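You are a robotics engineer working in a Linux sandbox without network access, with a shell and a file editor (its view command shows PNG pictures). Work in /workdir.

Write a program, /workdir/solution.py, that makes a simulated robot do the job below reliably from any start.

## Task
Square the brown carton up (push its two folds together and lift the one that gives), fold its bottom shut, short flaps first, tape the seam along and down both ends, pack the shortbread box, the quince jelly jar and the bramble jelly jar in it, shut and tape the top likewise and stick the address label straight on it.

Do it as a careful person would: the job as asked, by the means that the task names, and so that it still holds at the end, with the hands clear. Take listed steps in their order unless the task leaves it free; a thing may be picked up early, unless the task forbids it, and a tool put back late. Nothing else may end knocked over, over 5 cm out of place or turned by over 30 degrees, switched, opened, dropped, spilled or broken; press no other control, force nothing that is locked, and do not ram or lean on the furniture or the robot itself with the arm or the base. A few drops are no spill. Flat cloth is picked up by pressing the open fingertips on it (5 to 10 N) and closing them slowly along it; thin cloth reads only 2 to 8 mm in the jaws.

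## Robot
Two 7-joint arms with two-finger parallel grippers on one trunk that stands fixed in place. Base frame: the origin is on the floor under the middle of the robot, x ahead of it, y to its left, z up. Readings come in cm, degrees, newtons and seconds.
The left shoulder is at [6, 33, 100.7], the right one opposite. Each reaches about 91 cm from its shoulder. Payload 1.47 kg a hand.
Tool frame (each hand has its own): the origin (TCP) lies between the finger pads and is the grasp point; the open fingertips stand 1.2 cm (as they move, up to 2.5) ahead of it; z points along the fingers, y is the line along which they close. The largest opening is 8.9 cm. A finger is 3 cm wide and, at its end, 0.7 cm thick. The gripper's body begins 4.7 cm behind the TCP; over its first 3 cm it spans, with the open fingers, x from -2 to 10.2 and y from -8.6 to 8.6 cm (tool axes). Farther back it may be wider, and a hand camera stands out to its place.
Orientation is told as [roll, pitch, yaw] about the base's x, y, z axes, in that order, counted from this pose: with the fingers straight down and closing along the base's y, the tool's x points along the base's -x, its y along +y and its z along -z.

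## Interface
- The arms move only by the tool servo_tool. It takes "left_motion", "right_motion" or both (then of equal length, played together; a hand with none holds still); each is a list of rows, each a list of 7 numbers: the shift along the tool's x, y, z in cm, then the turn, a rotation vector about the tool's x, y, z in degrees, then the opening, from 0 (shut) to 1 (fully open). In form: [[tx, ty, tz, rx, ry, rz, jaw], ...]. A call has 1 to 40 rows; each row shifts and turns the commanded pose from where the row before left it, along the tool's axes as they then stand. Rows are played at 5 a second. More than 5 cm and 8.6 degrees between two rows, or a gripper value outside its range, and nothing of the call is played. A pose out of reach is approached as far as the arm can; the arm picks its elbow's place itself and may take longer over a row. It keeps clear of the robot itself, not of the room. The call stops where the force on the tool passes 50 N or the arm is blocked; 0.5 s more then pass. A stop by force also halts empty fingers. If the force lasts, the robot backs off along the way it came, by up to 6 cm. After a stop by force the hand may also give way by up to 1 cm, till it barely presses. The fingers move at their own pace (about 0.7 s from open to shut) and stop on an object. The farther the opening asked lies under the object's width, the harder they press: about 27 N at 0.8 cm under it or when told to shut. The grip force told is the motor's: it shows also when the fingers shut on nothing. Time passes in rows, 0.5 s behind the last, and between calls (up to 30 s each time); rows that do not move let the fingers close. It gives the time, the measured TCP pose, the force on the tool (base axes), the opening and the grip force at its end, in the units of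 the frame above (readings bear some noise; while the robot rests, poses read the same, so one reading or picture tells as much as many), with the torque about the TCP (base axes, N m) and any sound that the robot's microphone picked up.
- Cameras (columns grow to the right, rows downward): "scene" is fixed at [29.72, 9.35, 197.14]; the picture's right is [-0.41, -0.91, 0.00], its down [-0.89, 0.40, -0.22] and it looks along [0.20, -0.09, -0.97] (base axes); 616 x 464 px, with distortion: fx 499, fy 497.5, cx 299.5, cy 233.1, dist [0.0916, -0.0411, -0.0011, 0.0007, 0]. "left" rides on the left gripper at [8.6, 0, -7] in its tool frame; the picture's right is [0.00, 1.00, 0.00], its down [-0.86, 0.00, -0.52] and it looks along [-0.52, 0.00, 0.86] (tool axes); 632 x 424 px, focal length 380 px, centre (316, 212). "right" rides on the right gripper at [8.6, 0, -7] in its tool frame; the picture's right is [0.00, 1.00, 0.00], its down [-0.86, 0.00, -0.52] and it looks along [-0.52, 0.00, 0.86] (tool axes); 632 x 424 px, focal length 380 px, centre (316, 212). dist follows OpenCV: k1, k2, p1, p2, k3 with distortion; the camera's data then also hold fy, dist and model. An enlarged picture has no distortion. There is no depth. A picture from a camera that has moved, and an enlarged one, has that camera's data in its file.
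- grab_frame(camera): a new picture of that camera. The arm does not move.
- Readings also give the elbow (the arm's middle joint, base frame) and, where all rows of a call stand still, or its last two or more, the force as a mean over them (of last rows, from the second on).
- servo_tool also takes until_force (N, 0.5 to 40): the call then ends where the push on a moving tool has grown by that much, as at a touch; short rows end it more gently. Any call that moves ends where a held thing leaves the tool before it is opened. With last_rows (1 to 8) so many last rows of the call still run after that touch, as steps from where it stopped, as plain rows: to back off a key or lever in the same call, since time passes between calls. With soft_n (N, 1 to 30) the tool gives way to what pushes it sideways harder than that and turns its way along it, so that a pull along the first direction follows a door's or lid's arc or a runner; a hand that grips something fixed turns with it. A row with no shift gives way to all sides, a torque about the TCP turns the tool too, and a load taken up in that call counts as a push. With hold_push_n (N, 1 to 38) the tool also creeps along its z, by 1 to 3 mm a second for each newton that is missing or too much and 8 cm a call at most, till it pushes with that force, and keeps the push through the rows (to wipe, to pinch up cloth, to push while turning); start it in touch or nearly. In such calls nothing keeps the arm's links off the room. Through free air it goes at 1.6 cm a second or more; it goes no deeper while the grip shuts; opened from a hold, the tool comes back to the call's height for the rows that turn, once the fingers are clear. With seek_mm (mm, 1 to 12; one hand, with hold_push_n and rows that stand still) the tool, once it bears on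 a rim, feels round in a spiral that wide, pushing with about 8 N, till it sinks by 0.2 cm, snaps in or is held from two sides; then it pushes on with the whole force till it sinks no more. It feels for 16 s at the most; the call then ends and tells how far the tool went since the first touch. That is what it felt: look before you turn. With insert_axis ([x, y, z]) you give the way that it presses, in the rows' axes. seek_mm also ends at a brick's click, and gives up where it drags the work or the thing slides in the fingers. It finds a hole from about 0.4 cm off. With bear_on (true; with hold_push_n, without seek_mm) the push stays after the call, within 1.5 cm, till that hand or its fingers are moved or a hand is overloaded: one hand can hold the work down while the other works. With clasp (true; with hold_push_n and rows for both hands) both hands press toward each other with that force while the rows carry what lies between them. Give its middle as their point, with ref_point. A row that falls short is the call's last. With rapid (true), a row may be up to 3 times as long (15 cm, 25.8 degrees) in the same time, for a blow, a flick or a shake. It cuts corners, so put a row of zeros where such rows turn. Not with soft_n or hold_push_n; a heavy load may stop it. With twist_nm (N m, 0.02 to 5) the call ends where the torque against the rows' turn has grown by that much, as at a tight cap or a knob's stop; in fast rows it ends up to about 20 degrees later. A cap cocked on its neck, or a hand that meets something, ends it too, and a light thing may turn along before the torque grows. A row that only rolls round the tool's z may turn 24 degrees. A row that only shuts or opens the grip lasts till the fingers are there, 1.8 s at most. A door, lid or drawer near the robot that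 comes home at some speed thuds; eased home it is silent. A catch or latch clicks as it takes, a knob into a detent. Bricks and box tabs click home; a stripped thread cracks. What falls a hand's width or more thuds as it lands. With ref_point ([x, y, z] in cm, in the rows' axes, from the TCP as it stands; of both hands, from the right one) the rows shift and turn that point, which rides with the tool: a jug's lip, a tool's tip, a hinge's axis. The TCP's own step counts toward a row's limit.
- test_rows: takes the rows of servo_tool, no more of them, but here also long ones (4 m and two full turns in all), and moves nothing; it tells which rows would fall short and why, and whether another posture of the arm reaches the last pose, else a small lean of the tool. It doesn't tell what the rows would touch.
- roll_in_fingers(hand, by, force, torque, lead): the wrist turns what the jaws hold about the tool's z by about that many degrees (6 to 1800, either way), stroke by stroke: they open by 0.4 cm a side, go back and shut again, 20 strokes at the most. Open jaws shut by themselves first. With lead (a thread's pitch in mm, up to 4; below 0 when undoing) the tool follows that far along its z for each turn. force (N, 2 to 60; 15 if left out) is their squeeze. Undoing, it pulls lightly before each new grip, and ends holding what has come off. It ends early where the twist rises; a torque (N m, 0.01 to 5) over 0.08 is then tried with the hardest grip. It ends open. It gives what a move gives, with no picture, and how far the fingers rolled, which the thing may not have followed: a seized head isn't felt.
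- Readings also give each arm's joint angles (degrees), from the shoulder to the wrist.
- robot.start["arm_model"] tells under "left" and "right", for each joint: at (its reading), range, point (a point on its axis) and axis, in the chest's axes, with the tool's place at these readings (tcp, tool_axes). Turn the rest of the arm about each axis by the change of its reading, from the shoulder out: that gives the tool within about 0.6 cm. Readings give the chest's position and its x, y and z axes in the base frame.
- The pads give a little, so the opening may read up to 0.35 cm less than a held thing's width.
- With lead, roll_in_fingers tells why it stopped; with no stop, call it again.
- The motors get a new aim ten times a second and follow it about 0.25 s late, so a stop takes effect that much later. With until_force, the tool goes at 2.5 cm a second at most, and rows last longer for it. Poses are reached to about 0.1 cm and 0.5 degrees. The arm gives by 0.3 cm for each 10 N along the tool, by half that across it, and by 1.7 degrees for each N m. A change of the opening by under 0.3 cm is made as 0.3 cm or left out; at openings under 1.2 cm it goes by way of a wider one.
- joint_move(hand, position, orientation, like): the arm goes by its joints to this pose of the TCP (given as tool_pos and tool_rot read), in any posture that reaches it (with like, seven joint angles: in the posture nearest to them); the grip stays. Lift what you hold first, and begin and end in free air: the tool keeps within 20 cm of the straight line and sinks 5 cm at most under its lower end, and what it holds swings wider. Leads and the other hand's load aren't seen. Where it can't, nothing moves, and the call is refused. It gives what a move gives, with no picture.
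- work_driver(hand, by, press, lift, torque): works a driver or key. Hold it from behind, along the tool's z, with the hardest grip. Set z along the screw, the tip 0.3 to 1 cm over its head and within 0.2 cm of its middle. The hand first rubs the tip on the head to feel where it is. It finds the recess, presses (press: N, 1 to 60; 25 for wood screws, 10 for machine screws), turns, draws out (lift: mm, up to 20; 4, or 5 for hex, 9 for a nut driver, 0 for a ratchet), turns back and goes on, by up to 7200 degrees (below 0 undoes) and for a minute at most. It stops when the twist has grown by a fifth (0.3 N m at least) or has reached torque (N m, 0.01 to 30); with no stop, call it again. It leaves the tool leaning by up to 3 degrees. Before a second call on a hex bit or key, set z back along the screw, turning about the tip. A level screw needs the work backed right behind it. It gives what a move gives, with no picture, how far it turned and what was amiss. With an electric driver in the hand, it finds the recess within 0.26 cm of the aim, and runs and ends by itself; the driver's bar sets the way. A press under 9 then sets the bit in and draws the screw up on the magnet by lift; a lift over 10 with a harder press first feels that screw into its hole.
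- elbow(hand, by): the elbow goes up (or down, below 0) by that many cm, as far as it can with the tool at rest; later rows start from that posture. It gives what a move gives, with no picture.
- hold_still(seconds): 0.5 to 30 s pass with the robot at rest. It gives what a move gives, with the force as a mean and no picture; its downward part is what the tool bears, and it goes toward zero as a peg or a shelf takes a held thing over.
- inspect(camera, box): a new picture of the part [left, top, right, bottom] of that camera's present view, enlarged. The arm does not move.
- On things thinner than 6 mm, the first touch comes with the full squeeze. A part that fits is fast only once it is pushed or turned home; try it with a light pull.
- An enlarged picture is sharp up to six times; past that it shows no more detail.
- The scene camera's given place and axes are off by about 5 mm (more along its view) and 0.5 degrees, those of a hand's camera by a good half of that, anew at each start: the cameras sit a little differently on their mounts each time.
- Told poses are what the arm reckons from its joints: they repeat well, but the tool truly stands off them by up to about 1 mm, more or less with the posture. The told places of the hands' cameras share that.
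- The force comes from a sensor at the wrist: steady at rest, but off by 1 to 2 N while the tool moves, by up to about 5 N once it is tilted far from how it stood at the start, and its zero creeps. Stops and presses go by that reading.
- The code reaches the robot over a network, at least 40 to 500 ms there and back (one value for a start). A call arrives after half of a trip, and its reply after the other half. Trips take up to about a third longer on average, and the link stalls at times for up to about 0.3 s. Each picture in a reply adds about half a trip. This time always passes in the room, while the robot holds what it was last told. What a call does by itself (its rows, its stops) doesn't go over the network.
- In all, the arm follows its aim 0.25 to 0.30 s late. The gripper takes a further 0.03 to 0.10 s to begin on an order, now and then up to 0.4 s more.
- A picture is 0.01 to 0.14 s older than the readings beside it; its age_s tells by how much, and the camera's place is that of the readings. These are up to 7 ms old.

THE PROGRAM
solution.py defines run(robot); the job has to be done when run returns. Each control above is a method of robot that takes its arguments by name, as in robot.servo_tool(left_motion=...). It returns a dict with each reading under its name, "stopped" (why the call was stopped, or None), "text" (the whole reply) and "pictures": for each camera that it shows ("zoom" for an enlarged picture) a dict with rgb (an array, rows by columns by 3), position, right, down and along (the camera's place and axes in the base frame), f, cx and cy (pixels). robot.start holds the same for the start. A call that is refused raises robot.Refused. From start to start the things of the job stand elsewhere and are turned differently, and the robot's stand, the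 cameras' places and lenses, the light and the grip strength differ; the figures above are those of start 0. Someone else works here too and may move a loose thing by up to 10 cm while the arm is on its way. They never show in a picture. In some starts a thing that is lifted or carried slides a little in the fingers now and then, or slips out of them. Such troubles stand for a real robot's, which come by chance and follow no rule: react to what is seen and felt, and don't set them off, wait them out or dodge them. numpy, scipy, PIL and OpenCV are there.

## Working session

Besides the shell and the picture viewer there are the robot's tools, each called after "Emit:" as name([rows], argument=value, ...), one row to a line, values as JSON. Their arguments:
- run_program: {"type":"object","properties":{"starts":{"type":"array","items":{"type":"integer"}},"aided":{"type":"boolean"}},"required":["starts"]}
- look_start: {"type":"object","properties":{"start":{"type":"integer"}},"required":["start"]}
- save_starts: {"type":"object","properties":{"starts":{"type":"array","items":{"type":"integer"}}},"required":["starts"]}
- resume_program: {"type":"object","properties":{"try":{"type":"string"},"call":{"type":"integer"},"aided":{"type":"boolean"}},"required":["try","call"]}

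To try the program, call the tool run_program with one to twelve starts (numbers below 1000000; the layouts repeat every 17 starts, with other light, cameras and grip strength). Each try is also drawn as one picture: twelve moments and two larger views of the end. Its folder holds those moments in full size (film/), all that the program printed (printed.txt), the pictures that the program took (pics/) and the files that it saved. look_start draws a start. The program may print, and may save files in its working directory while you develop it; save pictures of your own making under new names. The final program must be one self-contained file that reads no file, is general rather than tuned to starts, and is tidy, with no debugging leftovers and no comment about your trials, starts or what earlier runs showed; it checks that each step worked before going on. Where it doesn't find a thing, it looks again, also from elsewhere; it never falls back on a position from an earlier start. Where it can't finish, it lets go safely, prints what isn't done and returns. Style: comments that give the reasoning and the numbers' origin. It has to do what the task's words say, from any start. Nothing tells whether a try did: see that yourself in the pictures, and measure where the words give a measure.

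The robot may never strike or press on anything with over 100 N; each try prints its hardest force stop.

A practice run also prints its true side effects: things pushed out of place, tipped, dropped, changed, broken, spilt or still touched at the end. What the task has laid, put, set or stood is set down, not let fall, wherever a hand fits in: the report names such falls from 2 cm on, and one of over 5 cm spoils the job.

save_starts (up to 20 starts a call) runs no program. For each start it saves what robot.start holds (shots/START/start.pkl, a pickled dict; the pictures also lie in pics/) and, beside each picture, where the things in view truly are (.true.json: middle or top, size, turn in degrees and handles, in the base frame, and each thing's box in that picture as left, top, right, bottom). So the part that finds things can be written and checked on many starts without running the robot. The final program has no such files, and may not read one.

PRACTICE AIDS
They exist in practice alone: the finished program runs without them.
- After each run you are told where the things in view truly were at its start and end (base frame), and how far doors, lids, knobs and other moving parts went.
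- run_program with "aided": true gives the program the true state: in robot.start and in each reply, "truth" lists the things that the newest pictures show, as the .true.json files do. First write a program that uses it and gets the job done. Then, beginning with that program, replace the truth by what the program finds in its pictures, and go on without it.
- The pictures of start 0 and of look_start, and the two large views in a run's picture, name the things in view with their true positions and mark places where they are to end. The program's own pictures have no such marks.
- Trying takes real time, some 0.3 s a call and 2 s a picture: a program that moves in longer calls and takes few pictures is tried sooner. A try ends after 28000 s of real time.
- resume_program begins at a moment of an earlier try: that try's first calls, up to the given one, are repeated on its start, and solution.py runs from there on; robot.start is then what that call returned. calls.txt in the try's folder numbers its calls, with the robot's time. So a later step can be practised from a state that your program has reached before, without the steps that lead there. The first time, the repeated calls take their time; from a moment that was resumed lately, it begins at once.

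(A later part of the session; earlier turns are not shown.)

Emit:
run_program(starts=[17,5,7,12], aided=true)

```text
start 17: the program ran to its end; ended at 24 s after 17 calls; force stops 0; side effects: none; picture: runs/059_start17/film.png
truly, at the start (base frame, cm): brown carton middle [69.4, 10.8, 74.2], turned -93.0 degrees; shortbread box middle [64.6, 41.2, 76.2], turned -163.0 degrees; brown carton inside top [65.5, 11.0, 80.3], turned -93.0 degrees; quince jelly jar middle [55.6, 31.9, 77.0], turned -65.0 degrees; bramble jelly jar middle [71.6, 27.9, 77.0], turned -4.0 degrees; address label middle [62.9, -43.2, 81.5], turned -75.0 degrees; brown carton right bottom flap middle [61.4, -5.4, 74.4], turned to -0.0 degrees (shut 90.0, open 0.0); brown carton back bottom flap middle [61.3, -0.9, 75.0], turned to 0.0 degrees (shut 90.0, open 0.0); brown carton left bottom flap middle [62.4, 15.6, 74.8], turned to 0.0 degrees (shut 90.0, open 0.0); brown carton front bottom flap middle [61.8, 11.1, 74.2], turned to 0.0 degrees (shut 90.0, open 0.0); brown carton back wall middle [68.9, -1.2, 75.0], turned to 178.0 degrees (shut 90.0, open 0.0); brown carton left wall middle [69.6, 15.3, 74.8], turned to 2.0 degrees (shut 90.0, open 0.0); red tape gun middle [71.9, -23.8, 76.9], turned 5.0 degrees; brown carton back top flap middle [76.5, -1.5, 75.0], turned to 0.0 degrees (shut 90.0, open 0.0); brown carton left top flap middle [76.9, 15.0, 74.8], turned to 0.0 degrees (shut 90.0, open 0.0)
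truly, at the end (base frame, cm): brown carton middle [69.4, 10.8, 74.2], turned -93.0 degrees; shortbread box middle [64.6, 41.2, 76.2], turned -163.0 degrees; brown carton inside top [65.5, 11.0, 80.3], turned -93.0 degrees; quince jelly jar middle [55.6, 31.9, 77.0], turned -65.0 degrees; bramble jelly jar middle [71.6, 27.9, 77.0], turned -4.0 degrees; address label middle [62.9, -43.2, 81.5], turned -75.0 degrees; red tape gun middle [71.9, -23.8, 76.9], turned 5.0 degrees; label stand middle [65.5, -42.5, 77.7], turned -75.0 degrees; brown carton right bottom flap middle [61.4, -5.4, 74.4], turned to -0.0 degrees (shut 90.0, open 0.0); brown carton left bottom flap middle [62.4, 15.6, 74.8], turned to 0.0 degrees (shut 90.0, open 0.0); brown carton right wall middle [68.7, -5.7, 74.4], turned to 2.0 degrees (shut 90.0, open 0.0); brown carton back bottom flap middle [61.3, -0.9, 75.0], turned to 0.0 degrees (shut 90.0, open 0.0); brown carton front bottom flap middle [61.8, 11.1, 74.2], turned to 0.0 degrees (shut 90.0, open 0.0); brown carton back wall middle [68.9, -1.2, 75.0], turned to 178.0 degrees (shut 90.0, open 0.0); brown carton right top flap middle [75.9, -6.0, 74.4], turned to -0.0 degrees (shut 90.0, open 0.0); brown carton left wall middle [69.6, 15.3, 74.8], turned to 2.0 degrees (shut 90.0, open 0.0)
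truly, parts that move: brown carton right bottom flap turns from 90 (shut) to 0 (open) degrees: -0 at the start, -0 to -0 on the way, -0 at the end; brown carton back bottom flap turns from 90 (shut) to 0 (open) degrees: 0 at the start, 0 to 0 on the way, 0 at the end; brown carton left bottom flap turns from 90 (shut) to 0 (open) degrees: 0 at the start, 0 to 0 on the way, 0 at the end; brown carton front bottom flap turns from 90 (shut) to 0 (open) degrees: 0 at the start, 0 to 0 on the way, 0 at the end; brown carton back wall turns from 90 (shut) to 0 (open) degrees: 178 at the start, 178 to 178 on the way, 178 at the end; brown carton left wall turns from 90 (shut) to 0 (open) degrees: 2 at the start, 2 to 2 on the way, 2 at the end; brown carton back top flap turns from 90 (shut) to 0 (open) degrees: 0 at the start, 0 to 0 on the way, 0 at the end; brown carton left top flap turns from 90 (shut) to 0 (open) degrees: 0 at the start, 0 to 0 on the way, 0 at the end

start 5: the program ran to its end; ended at 28 s after 17 calls; force stops 0; side effects: none; picture: runs/059_start5/film.png
truly, at the start (base frame, cm): brown carton middle [65.4, -17.5, 74.2], turned -130.0 degrees; shortbread box middle [69.1, 5.6, 76.2], turned -119.0 degrees; brown carton inside top [62.4, -14.9, 80.3], turned -130.0 degrees; quince jelly jar middle [58.1, 1.5, 77.0], turned -50.0 degrees; bramble jelly jar middle [57.8, 17.1, 77.0], turned -154.0 degrees; address label middle [65.4, -68.9, 81.5], turned -94.0 degrees; brown carton left bottom flap middle [62.8, -9.4, 74.8], turned to 0.0 degrees (shut 90.0, open 0.0); brown carton front bottom flap middle [59.5, -12.6, 74.2], turned to 0.0 degrees (shut 90.0, open 0.0); brown carton right bottom flap middle [49.2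, -25.4, 74.4], turned to -0.0 degrees (shut 90.0, open 0.0); brown carton back bottom flap middle [51.8, -21.7, 75.0], turned to 0.0 degrees (shut 90.0, open 0.0); brown carton right wall middle [54.7, -30.1, 74.4], turned to 2.0 degrees (shut 90.0, open 0.0); brown carton back wall middle [57.7, -26.6, 75.0], turned to 178.0 degrees (shut 90.0, open 0.0); brown carton left wall middle [68.3, -14.0, 74.8], turned to 2.0 degrees (shut 90.0, open 0.0); brown carton right top flap middle [60.3, -34.8, 74.4], turned to -0.0 degrees (shut 90.0, open 0.0); brown carton back top flap middle [63.5, -31.6, 75.0], turned to 0.0 degrees (shut 90.0, open 0.0); brown carton left top flap middle [73.8, -18.7, 74.8], turned to 0.0 degrees (shut 90.0, open 0.0)
truly, at the end (base frame, cm): brown carton middle [65.4, -17.5, 74.2], turned -130.0 degrees; shortbread box middle [69.1, 5.6, 76.2], turned -119.0 degrees; brown carton inside top [62.4, -14.9, 80.3], turned -130.0 degrees; quince jelly jar middle [58.1, 1.5, 77.0], turned -50.0 degrees; bramble jelly jar middle [57.8, 17.1, 77.0], turned -154.0 degrees; address label middle [65.4, -68.9, 81.5], turned -94.0 degrees; brown carton front bottom flap middle [59.5, -12.6, 74.2], turned to 0.0 degrees (shut 90.0, open 0.0); brown carton left bottom flap middle [62.8, -9.4, 74.8], turned to 0.0 degrees (shut 90.0, open 0.0); red tape gun middle [71.9, -53.8, 76.9], turned 5.0 degrees; label stand middle [68.1, -69.1, 77.7], turned -94.0 degrees; brown carton back bottom flap middle [51.8, -21.7, 75.0], turned to 0.0 degrees (shut 90.0, open 0.0); brown carton left wall middle [68.3, -14.0, 74.8], turned to 2.0 degrees (shut 90.0, open 0.0); brown carton back top flap middle [63.5, -31.6, 75.0], turned to 0.0 degrees (shut 90.0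, open 0.0); brown carton back wall middle [57.7, -26.6, 75.0], turned to 178.0 degrees (shut 90.0, open 0.0); brown carton left top flap middle [73.8, -18.7, 74.8], turned to 0.0 degrees (shut 90.0, open 0.0); brown carton front top flap middle [71.2, -22.4, 74.2], turned to 0.0 degrees (shut 90.0, open 0.0)
truly, parts that move: brown carton left bottom flap turns from 90 (shut) to 0 (open) degrees: 0 at the start, 0 to 0 on the way, 0 at the end; brown carton front bottom flap turns from 90 (shut) to 0 (open) degrees: 0 at the start, 0 to 0 on the way, 0 at the end; brown carton right bottom flap turns from 90 (shut) to 0 (open) degrees: -0 at the start, -0 to -0 on the way, -0 at the end; brown carton back bottom flap turns from 90 (shut) to 0 (open) degrees: 0 at the start, 0 to 0 on the way, 0 at the end; brown carton right wall turns from 90 (shut) to 0 (open) degrees: 2 at the start, 2 to 2 on the way, 2 at the end; brown carton back wall turns from 90 (shut) to 0 (open) degrees: 178 at the start, 178 to 178 on the way, 178 at the end; brown carton left wall turns from 90 (shut) to 0 (open) degrees: 2 at the start, 2 to 2 on the way, 2 at the end; brown carton right top flap turns from 90 (shut) to 0 (open) degrees: -0 at the start, -0 to -0 on the way, -0 at the end

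start 7: the program crashed; ended at 10 s after 5 calls; force stops 0; side effects: none; picture: runs/059_start7/film.png
truly, at the start (base frame, cm): brown carton middle [61.8, 20.3, 74.2], turned -75.0 degrees; shortbread box middle [75.4, 40.4, 76.2], turned -26.0 degrees; brown carton inside top [58.0, 19.3, 80.3], turned -75.0 degrees; quince jelly jar middle [62.7, 39.0, 77.0], turned -6.0 degrees; bramble jelly jar middle [57.9, 55.7, 77.0], turned -175.0 degrees; address label middle [66.7, -32.0, 81.5], turned -125.0 degrees; brown carton back bottom flap middle [57.5, 6.8, 75.0], turned to 0.0 degrees (shut 90.0, open 0.0); brown carton back wall middle [64.9, 8.8, 75.0], turned to 178.0 degrees (shut 90.0, open 0.0); brown carton front bottom flap middle [54.4, 18.4, 74.2], turned to 0.0 degrees (shut 90.0, open 0.0); brown carton left bottom flap middle [53.6, 22.8, 74.8], turned to 0.0 degrees (shut 90.0, open 0.0); brown carton back top flap middle [72.3, 10.8, 75.0], turned to 0.0 degrees (shut 90.0, open 0.0); brown carton left wall middle [60.6, 24.7, 74.8], turned to 2.0 degrees (shut 90.0, open 0.0); red tape gun middle [71.9, -13.8, 76.9], turned 5.0 degrees; brown carton front top flap middle [69.2, 22.3, 74.2], turned to 0.0 degrees (shut 90.0, open 0.0); brown carton left top flap middle [67.6, 26.6, 74.8], turned to 0.0 degrees (shut 90.0, open 0.0)
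truly, at the end (base frame, cm): shortbread box middle [75.4, 40.4, 76.2], turned -26.0 degrees; brown carton inside top [58.0, 19.3, 80.3], turned -75.0 degrees; quince jelly jar middle [62.7, 39.0, 77.0], turned -6.0 degrees; bramble jelly jar middle [57.9, 55.7, 77.0], turned -175.0 degrees; address label middle [66.7, -32.0, 81.5], turned -125.0 degrees; brown carton left bottom flap middle [53.6, 22.8, 74.8], turned to 0.0 degrees (shut 90.0, open 0.0); brown carton front bottom flap middle [54.4, 18.4, 74.2], turned to 0.0 degrees (shut 90.0, open 0.0); brown carton left wall middle [60.6, 24.7, 74.8], turned to 2.0 degrees (shut 90.0, open 0.0); label stand middle [68.9, -33.5, 77.7], turned -125.0 degrees; brown carton left top flap middle [67.6, 26.6, 74.8], turned to 0.0 degrees (shut 90.0, open 0.0); brown carton back bottom flap middle [57.5, 6.8, 75.0], turned to 0.0 degrees (shut 90.0, open 0.0)
truly, parts that move: brown carton back bottom flap turns from 90 (shut) to 0 (open) degrees: 0 at the start, 0 to 0 on the way, 0 at the end; brown carton back wall turns from 90 (shut) to 0 (open) degrees: 178 at the start, 178 to 178 on the way, 178 at the end; brown carton front bottom flap turns from 90 (shut) to 0 (open) degrees: 0 at the start, 0 to 0 on the way, 0 at the end; brown carton left bottom flap turns from 90 (shut) to 0 (open) degrees: 0 at the start, 0 to 0 on the way, 0 at the end; brown carton back top flap turns from 90 (shut) to 0 (open) degrees: 0 at the start, 0 to 0 on the way, 0 at the end; brown carton left wall turns from 90 (shut) to 0 (open) degrees: 2 at the start, 2 to 2 on the way, 2 at the end; brown carton front top flap turns from 90 (shut) to 0 (open) degrees: 0 at the start, 0 to 0 on the way, 0 at the end; brown carton left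 top flap turns from 90 (shut) to 0 (open) degrees: 0 at the start, 0 to 0 on the way, 0 at the end
Traceback (most recent call last):
  File "solution.py", line 291, in run
    c = b.T['brown carton']; c = V(*c['centre']) + heading(c['yaw']) * 6; y = c[1]
        ~~~^^^^^^^^^^^^^^^^
KeyError: 'brown carton'

start 12: the program ran to its end; ended at 22 s after 17 calls; force stops 0; side effects: none; picture: runs/059_start12/film.png
truly, at the start (base frame, cm): shortbread box middle [80.2, 31.0, 76.2], turned -96.0 degrees; brown carton inside top [59.1, 5.7, 80.3], turned -93.0 degrees; quince jelly jar middle [64.6, 27.2, 77.0], turned -2.0 degrees; bramble jelly jar middle [59.7, 41.1, 77.0], turned 84.0 degrees; address label middle [76.6, -40.1, 81.5], turned -84.0 degrees; brown carton back bottom flap middle [54.7, -6.1, 75.0], turned to 0.0 degrees (shut 90.0, open 0.0); brown carton back wall middle [62.3, -6.5, 75.0], turned to 178.0 degrees (shut 90.0, open 0.0); brown carton front bottom flap middle [55.4, 5.9, 74.2], turned to 0.0 degrees (shut 90.0, open 0.0); brown carton left bottom flap middle [56.1, 10.4, 74.8], turned to 0.0 degrees (shut 90.0, open 0.0)
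truly, at the end (base frame, cm): brown carton middle [63.1, 5.5, 74.2], turned -93.0 degrees; shortbread box middle [80.2, 31.0, 76.2], turned -96.0 degrees; brown carton inside top [59.1, 5.7, 80.3], turned -93.0 degrees; quince jelly jar middle [64.6, 27.2, 77.0], turned -2.0 degrees; bramble jelly jar middle [59.7, 41.1, 77.0], turned 84.0 degrees; address label middle [76.6, -40.1, 81.5], turned -84.0 degrees; brown carton left bottom flap middle [56.1, 10.4, 74.8], turned to 0.0 degrees (shut 90.0, open 0.0); brown carton left wall middle [63.3, 10.0, 74.8], turned to 2.0 degrees (shut 90.0, open 0.0); brown carton right bottom flap middle [54.8, -10.6, 74.4], turned to -0.0 degrees (shut 90.0, open 0.0); brown carton right wall middle [62.1, -11.0, 74.4], turned to 2.0 degrees (shut 90.0, open 0.0); red tape gun middle [71.9, -23.8, 76.9], turned 5.0 degrees; brown carton front bottom flap middle [55.4, 5.9, 74.2], turned to 0.0 degrees (shut 90.0, open 0.0); brown carton back bottom flap middle [54.7, -6.1, 75.0], turned to 0.0 degrees (shut 90.0, open 0.0); brown carton back wall middle [62.3, -6.5, 75.0], turned to 178.0 degrees (shut 90.0, open 0.0); brown carton right top flap middle [69.3, -11.5, 74.4], turned to -0.0 degrees (shut 90.0, open 0.0); brown carton left top flap middle [70.6, 9.5, 74.8], turned to 0.0 degrees (shut 90.0, open 0.0)
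truly, parts that move: brown carton back bottom flap turns from 90 (shut) to 0 (open) degrees: 0 at the start, 0 to 0 on the way, 0 at the end; brown carton back wall turns from 90 (shut) to 0 (open) degrees: 178 at the start, 178 to 178 on the way, 178 at the end; brown carton front bottom flap turns from 90 (shut) to 0 (open) degrees: 0 at the start, 0 to 0 on the way, 0 at the end; brown carton left bottom flap turns from 90 (shut) to 0 (open) degrees: 0 at the start, 0 to 0 on the way, 0 at the end; brown carton back top flap turns from 90 (shut) to 0 (open) degrees: 0 at the start, 0 to 0 on the way, 0 at the end; brown carton left wall turns from 90 (shut) to 0 (open) degrees: 2 at the start, 2 to 2 on the way, 2 at the end; brown carton left top flap turns from 90 (shut) to 0 (open) degrees: 0 at the start, 0 to 0 on the way, 0 at the end; brown carton front top flap turns from 90 (shut) to 0 (open) degrees: 0 at the start, 0 to 0 on the way, 0 at the end
```

```bash
cd /workdir; ls dev; ls runs | tail -20; wc -l dev/*.py
```

```text
crop.py
e1.py
e10.py
e11.py
e12.py
e13.py
e14.py
e15.py
e16.py
e17.py
e18.py
e19.py
e2.py
e20.py
e21.py
e22.py
e23.py
e24.py
e25.py
e26.py
e27.py
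e28.py
e29.py
e3.py
e30.py
e31.py
e32.py
e33.py
e34.py
e35.py
e36.py
e37.py
e38.py
e39.py
e4.py
e40.py
e5.py
e6.py
e7.py
e8.py
e9.py
gunx.py
k1.py
k2.py
k3.py
k4.py
k5.py
k6.py
k7.py
kin.py
lay.py
lay2.py
lib.py
lib0.py
mk
mont.py
pr
steps.py
046_start17
047_start17
048_start17
049_start17
050_start17
051_start17
052_start17
053_start34
053_start51
053_start68
053_start85
054_start17
055_start17
056_start17
057_start17
058_start17
059_start12
059_start17
059_start5
059_start7
   12 dev/crop.py
   24 dev/e1.py
   27 dev/e10.py
   12 dev/e11.py
   13 dev/e12.py
    6 dev/e13.py
   23 dev/e14.py
    8 dev/e15.py
   14 dev/e16.py
   10 dev/e17.py
    7 dev/e18.py
   11 dev/e19.py
   23 dev/e2.py
   22 dev/e20.py
   16 dev/e21.py
   20 dev/e22.py
    8 dev/e23.py
    8 dev/e24.py
   25 dev/e25.py
   11 dev/e26.py
   11 dev/e27.py
   12 dev/e28.py
   12 dev/e29.py
   29 dev/e3.py
   10 dev/e30.py
    8 dev/e31.py
    9 dev/e32.py
   21 dev/e33.py
   23 dev/e34.py
   12 dev/e35.py
   17 dev/e36.py
   19 dev/e37.py
   26 dev/e38.py
   18 dev/e39.py
   14 dev/e4.py
   16 dev/e40.py
   19 dev/e5.py
   14 dev/e6.py
   22 dev/e7.py
   31 dev/e8.py
   17 dev/e9.py
   76 dev/gunx.py
   14 dev/k1.py
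   18 dev/k2.py
    5 dev/k3.py
   24 dev/k4.py
    5 dev/k5.py
   23 dev/k6.py
    5 dev/k7.py
   24 dev/kin.py
   14 dev/lay.py
   22 dev/lay2.py
  113 dev/lib.py
   55 dev/lib0.py
   13 dev/mont.py
  169 dev/steps.py
 1240 total
```

```bash
cd /workdir/dev; cat lib.py; cat steps.py
```

```text
import math, time, json, warnings, re
warnings.simplefilter("ignore")
import numpy as np
import cv2
from scipy.spatial.transform import Rotation as Rot
from PIL import Image

R0 = np.diag([-1.0, 1.0, -1.0])
UP = np.array([0., 0., 1.])
def rpy(r, p, y):
    return Rot.from_euler('xyz', [r, p, y], degrees=True).as_matrix() @ R0
def to_rpy(R):
    return Rot.from_matrix(R @ R0).as_euler('xyz', degrees=True)
def unit(a):
    a = np.array(a, float); return a / np.linalg.norm(a)
def rot(axis, deg):
    return cv2.Rodrigues(unit(axis) * math.radians(deg))[0]
def V(*a): return np.array(a, float)
def sind(a): return math.sin(math.radians(a))
def cosd(a): return math.cos(math.radians(a))
def frame(z, x):
    z = unit(z); x = unit(np.array(x, float) - z * np.dot(x, z))
    return np.column_stack([x, np.cross(z, x), z])
def tip_len(jaw):
    half = jaw * 4.44
    return -3.04 + math.sqrt(5.5 ** 2 - (half - 0.9) ** 2) + (0.07 if jaw < .2 else 0.05)
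def tcp(tip, R, jaw):
    return np.array(tip, float) - R[:, 2] * tip_len(jaw)

def log(*a):
    with open('log.txt', 'a') as f: print(*a, file=f)

class Bot:
    def __init__(s, robot):
        s.r = robot; s.last = robot.start; s.cmd = {}; s.verbose = True; s.T = {}; s.holding = False; s.joints = False
        s.jaw = {h: min(1, robot.start[h + '_grip_width'] / 8.88) for h in ('left', 'right')}
        for h in s.jaw:
            s.cmd[h] = s.pose(h)
            if robot.start[h + '_grasp_force'] > 5: s.jaw[h] = 0
    def pose(s, h):
        return np.array(s.last[h + '_tool_pos'], float), rpy(*s.last[h + '_tool_rot'])
    def force(s, h): return np.array(s.last[h + '_ft_force'])
    def show(s, tag='', hands=('left', 'right')):
        r = s.last; f = lambda a, n=1: ','.join(f'{x:.{n}f}' for x in a)
        log(f"[{r['t']:.0f}] {tag}", *[f"{h[0].upper()} {f(r[h+'_tool_pos'])} F {f(r[h+'_ft_force'], 0)} w{r[h+'_grip_width']:.1f}" + (f" r {f(r[h+'_tool_rot'], 0)} j {f(r[h+'_joint angles'], 0)}" if s.joints else '') for h in hands],
              *[l[:110] for l in r['text'].split('\n') if not l.startswith(('left_', 'right_', 'chest', 't:', 'left joints', 'right joints', 'stops so far', 'hardest'))])
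    def move(s, left=None, right=None, step=4.0, turn=8.0, tag='', **kw):
        paths = {h: p for h, p in (('left', left), ('right', right)) if p is not None}
        rows = {h: [] for h in paths}; trail = {h: [] for h in paths}
        cur = {h: s.cmd[h] for h in paths}; jaw = dict(s.jaw)
        for k in range(max(len(p) for p in paths.values())):
            seg = {}; n = 1
            for h, path in paths.items():
                w = path[min(k, len(path) - 1)]; p, R = cur[h]
                rv = Rot.from_matrix(R.T @ w[1]).as_rotvec()
                if len(w) > 2 and w[2] is not None: jaw[h] = w[2]
                seg[h] = (np.array(w[0], float) - p, rv)
                n = max(n, math.ceil(max(np.linalg.norm(seg[h][0]) / step, math.degrees(np.linalg.norm(rv)) / turn) - 1e-6))
            for h, (d, rv) in seg.items():
                p, R = cur[h]; dR = cv2.Rodrigues(rv / n)[0]
                for i in range(n):
                    rows[h].append([float(x) for x in (*(R.T @ d / n), *np.degrees(rv / n), jaw[h])])
                    p, R = p + d / n, R @ dR; trail[h].append((p, R, jaw[h]))
                cur[h] = (p, R)
        N = len(next(iter(rows.values())))
        for i in range(0, N, 40):
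            s.last = s.r.servo_tool(**{h + '_motion': rows[h][i:i + 40] for h in rows}, **kw)
            bad = s.last['stopped'] or 'out of reach' in s.last['text'] or any(k in kw for k in ('hold_push_n', 'soft_n'))
            for h in rows:
                p, R, j = trail[h][min(N, i + 40) - 1]
                s.cmd[h] = s.pose(h) if bad else (p, R); s.jaw[h] = j
            if s.last['stopped']:
                for h in s.cmd: s.cmd[h] = s.pose(h)
            if s.verbose or bad: s.show(tag, list(rows))
            if 'left the tool' in s.last['text'] and not s.holding:
                k = min(N - 1, i + int(re.search(r'in row (\d+)', s.last['text']).group(1)) - 1)
                return s.move(**{h: trail[h][k:] for h in rows}, step=step * 1.2, turn=turn * 1.05, **kw)
            if bad: return False
        return True
    def go(s, h, *pts, **kw): return s.move(**{h: list(pts)}, **kw)
    def shift(s, h, d, jaw=None, **kw): return s.go(h, (s.cmd[h][0] + V(*d), s.cmd[h][1], jaw), **kw)
    def bear(s, h, n, want, zero=0, k=15):
        for i in range(12):
            F = (s.force(h) - zero) @ n
            if abs(F - want) < max(1, want * .12): return True
            s.shift(h, -n * float(np.clip((want - F) / k, -.6, .6)))
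    def grip(s, h, jaw): return s.go(h, *[(*s.cmd[h], jaw)] * 2)
    def joint(s, h, p, R, like=None):
        kw = {} if like is None else {'like': [float(x) for x in like]}
        s.last = s.r.joint_move(hand=h, position=[float(x) for x in p], orientation=[float(x) for x in to_rpy(R)], **kw)
        s.cmd[h] = s.pose(h); s.show('joint ' + str([round(q) for q in s.last[h + '_joint angles']]), [h])
    def still(s, t=0.5):
        s.last = s.r.hold_still(seconds=t); s.show('still')
    def save(s, pic, name):
        Image.fromarray(pic['rgb']).save(name + '.png')
        json.dump({k: (v.tolist() if hasattr(v, 'tolist') else v) for k, v in pic.items() if k != 'rgb'}, open(name + '.json', 'w'))
    def snap(s, cam, name=None, box=None):
        r = s.r.grab_frame(camera=cam) if box is None else s.r.inspect(camera=cam, box=[int(x) for x in box])
        pic = r['pictures'][cam if box is None else 'zoom']
        if name: s.save(pic, name)
        s.truth(r, name); return pic
    def truth(s, r, tag=''):
        if not r.get('truth'): return
        new = {t['name'].replace('brown carton ', ''): t for t in r['truth']}; s.T.update(new)
        c = new.get('brown carton')
        log('   T', tag or '', *((*c['centre'], c['yaw'], c['tilt']) if c else ()),
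              *[''.join(w[0] for w in k.split()) + f"={t['now']:.0f}" for k, t in sorted(new.items()) if 'now' in t and (abs(t['now']) > 2.5) and k not in ('back wall', 'right wall')])

def cam_pose(eye, target, up=(0, 0, 1)):
    a = unit(V(*target) - V(*eye)); r = unit(np.cross(a, up)); d = np.cross(a, r)
    Ct = np.column_stack([[0, 1, 0], [-0.8555, 0, -0.5178], [-0.5178, 0, 0.8555]])
    R = Rot.from_matrix(np.column_stack([r, d, a]) @ Ct.T).as_matrix()
    return V(*eye) - R @ V(8.6, 0, -7), R
TABLE = 74.0
X, Y = V(1, 0, 0), V(0, 1, 0)
SHOULDER = {'left': V(6, 33, 100.7), 'right': V(6, -33, 100.7)}
def heading(yaw): return V(cosd(yaw), sind(yaw), 0)

def ready(b):
    b.joint('right', V(45, -25, 100), rpy(0, 0, 180), [0, 0, 0, 105, 0, 75, 0])
    b.joint('left', V(45, 30, 100), rpy(0, 0, 180), [0, 0, 0, 105, 0, 75, 0])

def drag_flat(b, c, yaw, goal):
    """c: middle of the front wall; yaw: heading of the right fold from it"""
    m0, m1 = c + heading(yaw) * 6, goal - Y * 6
    h = min(SHOULDER, key=lambda k: np.linalg.norm(SHOULDER[k] - m0))
    turn = -90 - yaw
    R = rot(UP, -turn / 2) @ rpy(0, 15, 180)
    home = b.cmd[h]
    b.go(h, *[(tcp(m0 + UP * z, R, 1), R, 1) for z in (12, 2.6)])
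    b.shift(h, (0, 0, -2), until_force=5, step=.5)
    p = b.cmd[h][0] - UP * .35; pts = [(p, R)]
    for k in (.25, .5, .75, 1):
        Q = rot(UP, turn * k); pts.append((m0 + (m1 - m0) * k + Q @ (p - m0), Q @ R))
    b.go(h, *pts, step=2, turn=5)
    b.go(h, (pts[-1][0] + UP * 8, pts[-1][1]), home)

def square(b, c, yaw):
    e = heading(yaw); far = np.cross(UP, e)
    def brace(a, tilt=6, z=0):
        """left hand; a: where the inner corner of its fingertips stands along the carton"""
        R = frame(-UP * cosd(tilt) + e * sind(tilt), -e)
        return tcp(c + e * a + UP * (z + 3 * sind(tilt) - .05) + R[:, 0] * 1.5, R, .5), R, .5
    def lifter(a, z, tilt, gap):
        R = frame(-UP * cosd(tilt) - e * sind(tilt), far); j = gap / 8.88
        return tcp(c + e * a + UP * z - (e * cosd(tilt) - UP * sind(tilt)) * gap / 2, R, j), R, j
    G = 6; Z = .72
    b.move(left=[brace(-11.5, z=z) for z in (12, 2, 0.05)], right=[lifter(23.5, z, 13, G) for z in (12, 2, Z)])
    F = 26; give = .103
    b.move(left=[brace(-10.5 + F * give)], right=[lifter(22.5 - F * give, Z, 13, G)], step=.6)
    b.move(left=[brace(-10.5 + F * give)] * 2, right=[lifter(10.5 + 12 * cosd(t) - F * give, Z + 12 * sind(t), 13, G) for t in (8, 16)], step=.5)
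    b.snap('scene', 'sq16')
    S = 10
    def notch(th, slide, push, press, tilt, gap=3.5):
        """the outer fingertip on the short wall, the inner one on the top; push and press: the arm's give"""
        a = gap * sind(tilt) / sind(th) * min(1, (th - 16) / 45)
        return lifter(slide + 10.5 + (12 - a) * cosd(th) + .35 * sind(th) - push, .7 + (12 - a) * sind(th) - press, tilt, gap)
    L, Rr = [], []
    for th, F, s, tilt, gap in [(25, 17, 0, 14, 6), (35, 12, 1, 18, 5.5), (45, 10, 3, 22, 5), (55, 9, 5, 26, 4.5), (65, 8, 7, 28, 4), (75, 7, 9, 30, 3.5), (85, 6, S, 30, 3.5), (92, 6, S, 30, 3.5)]:
        tl = max(6, th - 64)
        L.append(brace(s - 10.5 + F * give + 3 * sind(tl) / math.tan(math.radians(th)) * (th > 60) - .3 * sind(th), tl))
        Rr.append(notch(th, s, F * give, 0, tilt, gap))
    b.move(left=L[:5], right=Rr[:5], step=1.2); b.snap('scene', 'sq65')
    b.move(left=L[5:], right=Rr[5:], step=1.2); b.snap('scene', 'sq92')
    b.move(right=[notch(92, S, .6, 1.3, 30)], step=.6); b.snap('scene', 'sq92b')
    b.move(left=[brace(S - 11.8, 28), brace(S - 14, 28, 3), brace(S - 17, 10, 20)], step=2); b.snap('scene', 'sq92c')
    b.move(left=[(V(45, 30, 100), rpy(0, 0, 180))])
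    for th in (107, 122, 137):
        b.move(right=[notch(t, S, .5, np.interp(t, (92, 115, 148), (1.3, .7, .4)), min(30, 90 - t / 2)) for t in (th - 10, th - 5, th)], step=1); b.snap('scene', f'sq{th}')
    b.move(right=[notch(t, S, 0, 0, min(30, 90 - t / 2)) for t in (128, 117, 105, 92)] + [notch(88, S, -2, -4, 30)], step=1.5)
    b.move(right=[(V(45, -25, 100), rpy(0, 0, 180))]); b.snap('scene', 'sqend')

def quarter_turn(b, c, yaw, goal, ahead, below, behind=1.5, above=1.5, squeeze=.9, toe=45, p0=65, jaw=.4):
    """clasp the short walls and turn the near face up. c: the table point under the walls' middle;
    ahead, below: how far the carton reaches from there, away from the robot and down"""
    def hands(m, yaw, pitch, gap):
        e = heading(yaw); far = np.cross(UP, e); out = []
        for o in (-e, e):
            d = -UP * cosd(pitch) + far * sind(pitch); R = frame(d * cosd(toe) - o * sind(toe), o)
            out.append((tcp(m + o * (10.85 + gap) + R[:, 0] * 1.5, R, jaw), R, jaw))
        return out
    def play(states, **kw):
        H = [hands(*s) for s in states]; return b.move(left=[h[0] for h in H], right=[h[1] for h in H], **kw)
    far = np.cross(UP, heading(yaw)); m = c + UP * (below + above) - far * behind; A = ahead + behind; B = below + above
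    play([(m + UP * 14 - far * 3, yaw, 30, 4), (m + UP * 6, yaw, p0, 2), (m, yaw, p0, 1.5)])
    play([(m, yaw, p0, -squeeze)], step=.8); b.snap('scene', 'qt0')
    path = []
    for k in np.linspace(0, 1, 7):
        a = 90 * k; path.append((V(*(m + (goal - m) * k)[:2], TABLE + B * cosd(a) + A * sind(a) + 1.2), yaw + (-90 - yaw) * k, p0 - a, -squeeze))
    end = V(*goal[:2], TABLE + A - .1)
    play(path + [(end, -90, p0 - 90, -squeeze)], step=1.5); b.snap('scene', 'qt1')
    play([(end, -90, p0 - 90, 1)], step=.7)
    play([(end, -90, p0 - 90, 3), (end + UP * 14, -90, 0, 5)]); b.snap('scene', 'qt2')

def shut_flaps(b, where, OUT=66):
    """where(): middle of the carton's mouth at the height of the short flaps' creases, and its yaw"""
    def look():
        nonlocal c, e, far
        c, yaw = where(); e = heading(yaw); far = np.cross(UP, e)
    c = e = far = None; look()
    def P(o, y, x, z): return c + o * y + far * x + UP * z
    def both(f, args, **kw): return b.move(left=[f(-e, *a) for a in args], right=[f(e, *a) for a in args], **kw)
    def poke(o, y, z):
        R = frame(-UP * cosd(40) - o * sind(40), o); return tcp(P(o, y, 0, z) - R[:, 0] * 1.5, R, 0), R, 0
    both(poke, [(15, 10), (14.5, 3)])
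    both(poke, [(13.1, 3), (11, 3.3), (9.3, 3.4), (7.7, 3.0), (6.8, 2.1), (6.5, .6), (6.7, -1.3)], step=1); b.snap('scene', 'pre')
    both(poke, [(6.7, 4), (15, 5)], step=1.5); look()
    def span(o, A, B, press=0):
        """hand whose inner fingertip edges have their lower corners at A (near) and B (far)"""
        y = unit(B - A); gap = min(np.linalg.norm(B - A), 8.88); j = gap / 8.88
        d = np.cross(y, o); d *= -np.sign(d[2])
        R = frame(d * cosd(OUT) - o * sind(OUT), d)
        return tcp((A + B) / 2 - R[:, 0] * 1.5 - UP * press, R, j), R, j
    def short(o, y, z, press=0, phi=8):
        A = P(o, y, -1.1, z); return span(o, A, A + (far * cosd(phi) + UP * sind(phi)) * 8.88, press)
    Z = -.4; PR = 1.5; YP = 8.5
    both(short, [(15, 2.6), (YP, 2.6)]); b.snap('scene')
    both(short, [(YP, Z, PR, 12)], step=.8); b.snap('scene', 'pin')
    def long(a, r):
        return 6 - r * sind(a) + .35 * cosd(a), .4 + r * cosd(a) + .35 * sind(a)
    def far_flap(o, a, r, z=Z, press=PR):
        return span(o, P(o, YP, -1.1, z), P(o, YP, *long(a, r)), press)
    for grp in ([(-15, 2.3), (0, 2.5), (15, 3.0), (30, 3.4)], [(45, 3.6), (60, 3.5)], [(75, 3.4), (88, 3.4)], [(90, 3.4, 1.6, 1)]):
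        both(far_flap, grp, step=.5, turn=3); b.snap('scene', f'ff{grp[-1][0]}')
    def near_flap(o, a, r, press, y=8):
        x, z = long(a, r); return span(o, P(o, y, -x, z), P(o, y, 1.5, .85), press)
    for h, o in (('left', -e), ('right', e)):
        p, R = b.cmd[h]
        b.go(h, (p + UP * 2.5, R), (p + UP * 2.5 + o * 6, R), near_flap(o, -25, 2.4, -1, 14), near_flap(o, -25, 2.4, -1))
        b.go(h, near_flap(o, -22, 2.4, 2), step=.5); b.snap('scene', 'nf1')
    for grp in ([(0, 3.2), (15, 3.9), (30, 4.3)], [(45, 4.3), (60, 4.0)], [(75, 3.6), (90, 3.3)]):
        both(near_flap, [(a, r, 2) for a, r in grp], step=.5, turn=3); b.snap('scene', f'nf{grp[-1][0]}')
    p, R = b.cmd['right']; b.move(right=[(p + UP * 3, R), (p + UP * 3.5 + e * 6, R), (p + UP * 12 + e * 10, R), (V(45, -25, 105), rpy(0, 0, 180), 1)]); b.snap('scene', 'held')

def on_flap(hinge, o, a, r, R, jaw=0, extra=0):
    """hand pose whose fingertips lie on the outside of a flap folded in by a degrees, r from its hinge"""
    n = o * cosd(a) + UP * sind(a); d = UP * cosd(a) - o * sind(a)
    off = .35 + 1.5 * abs(R[:, 0] @ n) + (.6 + jaw * 4.44) * abs(R[:, 1] @ n) + extra
    return tcp(hinge + d * r + n * off, R, jaw), R, jaw

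def clasp_hands(m, yaw, gap, pitch=(15, 50), toe=(40, 35), jaw=.4):
    e = heading(yaw); far = np.cross(UP, e); out = []
    for o, pi, to in zip((-e, e), pitch, toe):
        d = -UP * cosd(pi) + far * sind(pi); R = frame(d * cosd(to) - o * sind(to), o)
        out.append((tcp(m + o * (10.85 + gap) + R[:, 0] * 1.5, R, jaw), R, jaw))
    return out

def carry(b, m, yaw, m1, yaw1, squeeze=.6):
    """m: the point between the short walls that the fingertips press toward"""
    def play(states, **kw):
        H = [clasp_hands(*s) for s in states]; return b.move(left=[h[0] for h in H], right=[h[1] for h in H], **kw)
    play([(m + UP * 14, yaw, 4), (m + UP * 3, yaw, 2.5), (m, yaw, 1.5)])
    play([(m, yaw, -squeeze)], step=.8); b.snap('scene', 'ca0')
    play([(m + (m1 - m) * k + UP, yaw + (yaw1 - yaw) * k, -squeeze) for k in np.linspace(0, 1, 6)] + [(m1 - UP * .1, yaw1, -squeeze)], step=1.5); b.snap('scene', 'ca1')
    play([(m1, yaw1, 1)], step=.7)
    play([(m1, yaw1, 2.5), (m1 + UP * 14, yaw1, 4)]); b.snap('scene', 'ca2')

def hold_flaps(b, c, t, press=1.0):
    R = frame(-UP * cosd(40) - t * sind(40), t)
    def at(y, z): return tcp(c + t * y + UP * z - R[:, 0] * 1.5, R, .5), R, .5
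    b.go('left', at(10, 10), at(9, 5)); b.go('left', at(9, -press), step=1); b.snap('scene', 'hold')

def true_pose(b):
    """from the truth: the middle between the walls, the yaw"""
    c = b.T['brown carton']; e = heading(c['yaw']); far = np.cross(UP, e)
    w = b.T['left wall']['now']
    return V(*c['centre']) + far * 6.175 + e * 6 * cosd(w) * 0, c['yaw']

def pack_one(b, name, top, yaw, width, rise, c, cyaw, x, y, hyaw, height):
    h = 'left'; R = rpy(0, 0, yaw); p = top + UP * rise; j = min(1, (width + 2.4) / 8.88)
    b.holding = False
    b.go(h, (V(*p[:2], 97), R, j), (p + UP * 5, R)); b.go(h, (p, R), step=1.5); b.grip(h, (width - 1.2) / 8.88)
    b.holding = True
    b.go(h, (p + UP * 3, R), (V(*p[:2], TABLE + 18 + height + rise), R), step=2.5)
    e = heading(cyaw); far = np.cross(UP, e); Q = rpy(0, 0, cyaw + 90 + hyaw)
    at = lambda x, z: (c + far * x + e * y + UP * (z + height + rise), Q)
    b.go(h, (at(0, 18)[0], rpy(0, 0, (yaw % 360 + cyaw + 90 + hyaw) / 2)), at(x * .4, 18), turn=6); b.snap('scene')
    b.go(h, at(x * .4, 11), at(x, 8.5), at(x, 1.5), step=1.5, until_force=5)
    b.go(h, at(x, -.2), step=.4, until_force=3); b.snap('scene', name)
    b.holding = False
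    b.grip(h, (width + .9) / 8.88); b.go(h, at(x, 11), step=2); b.snap('scene')
    log(b.T[name]['centre'], b.T[name]['tilt'], b.T[name]['yaw'])
```

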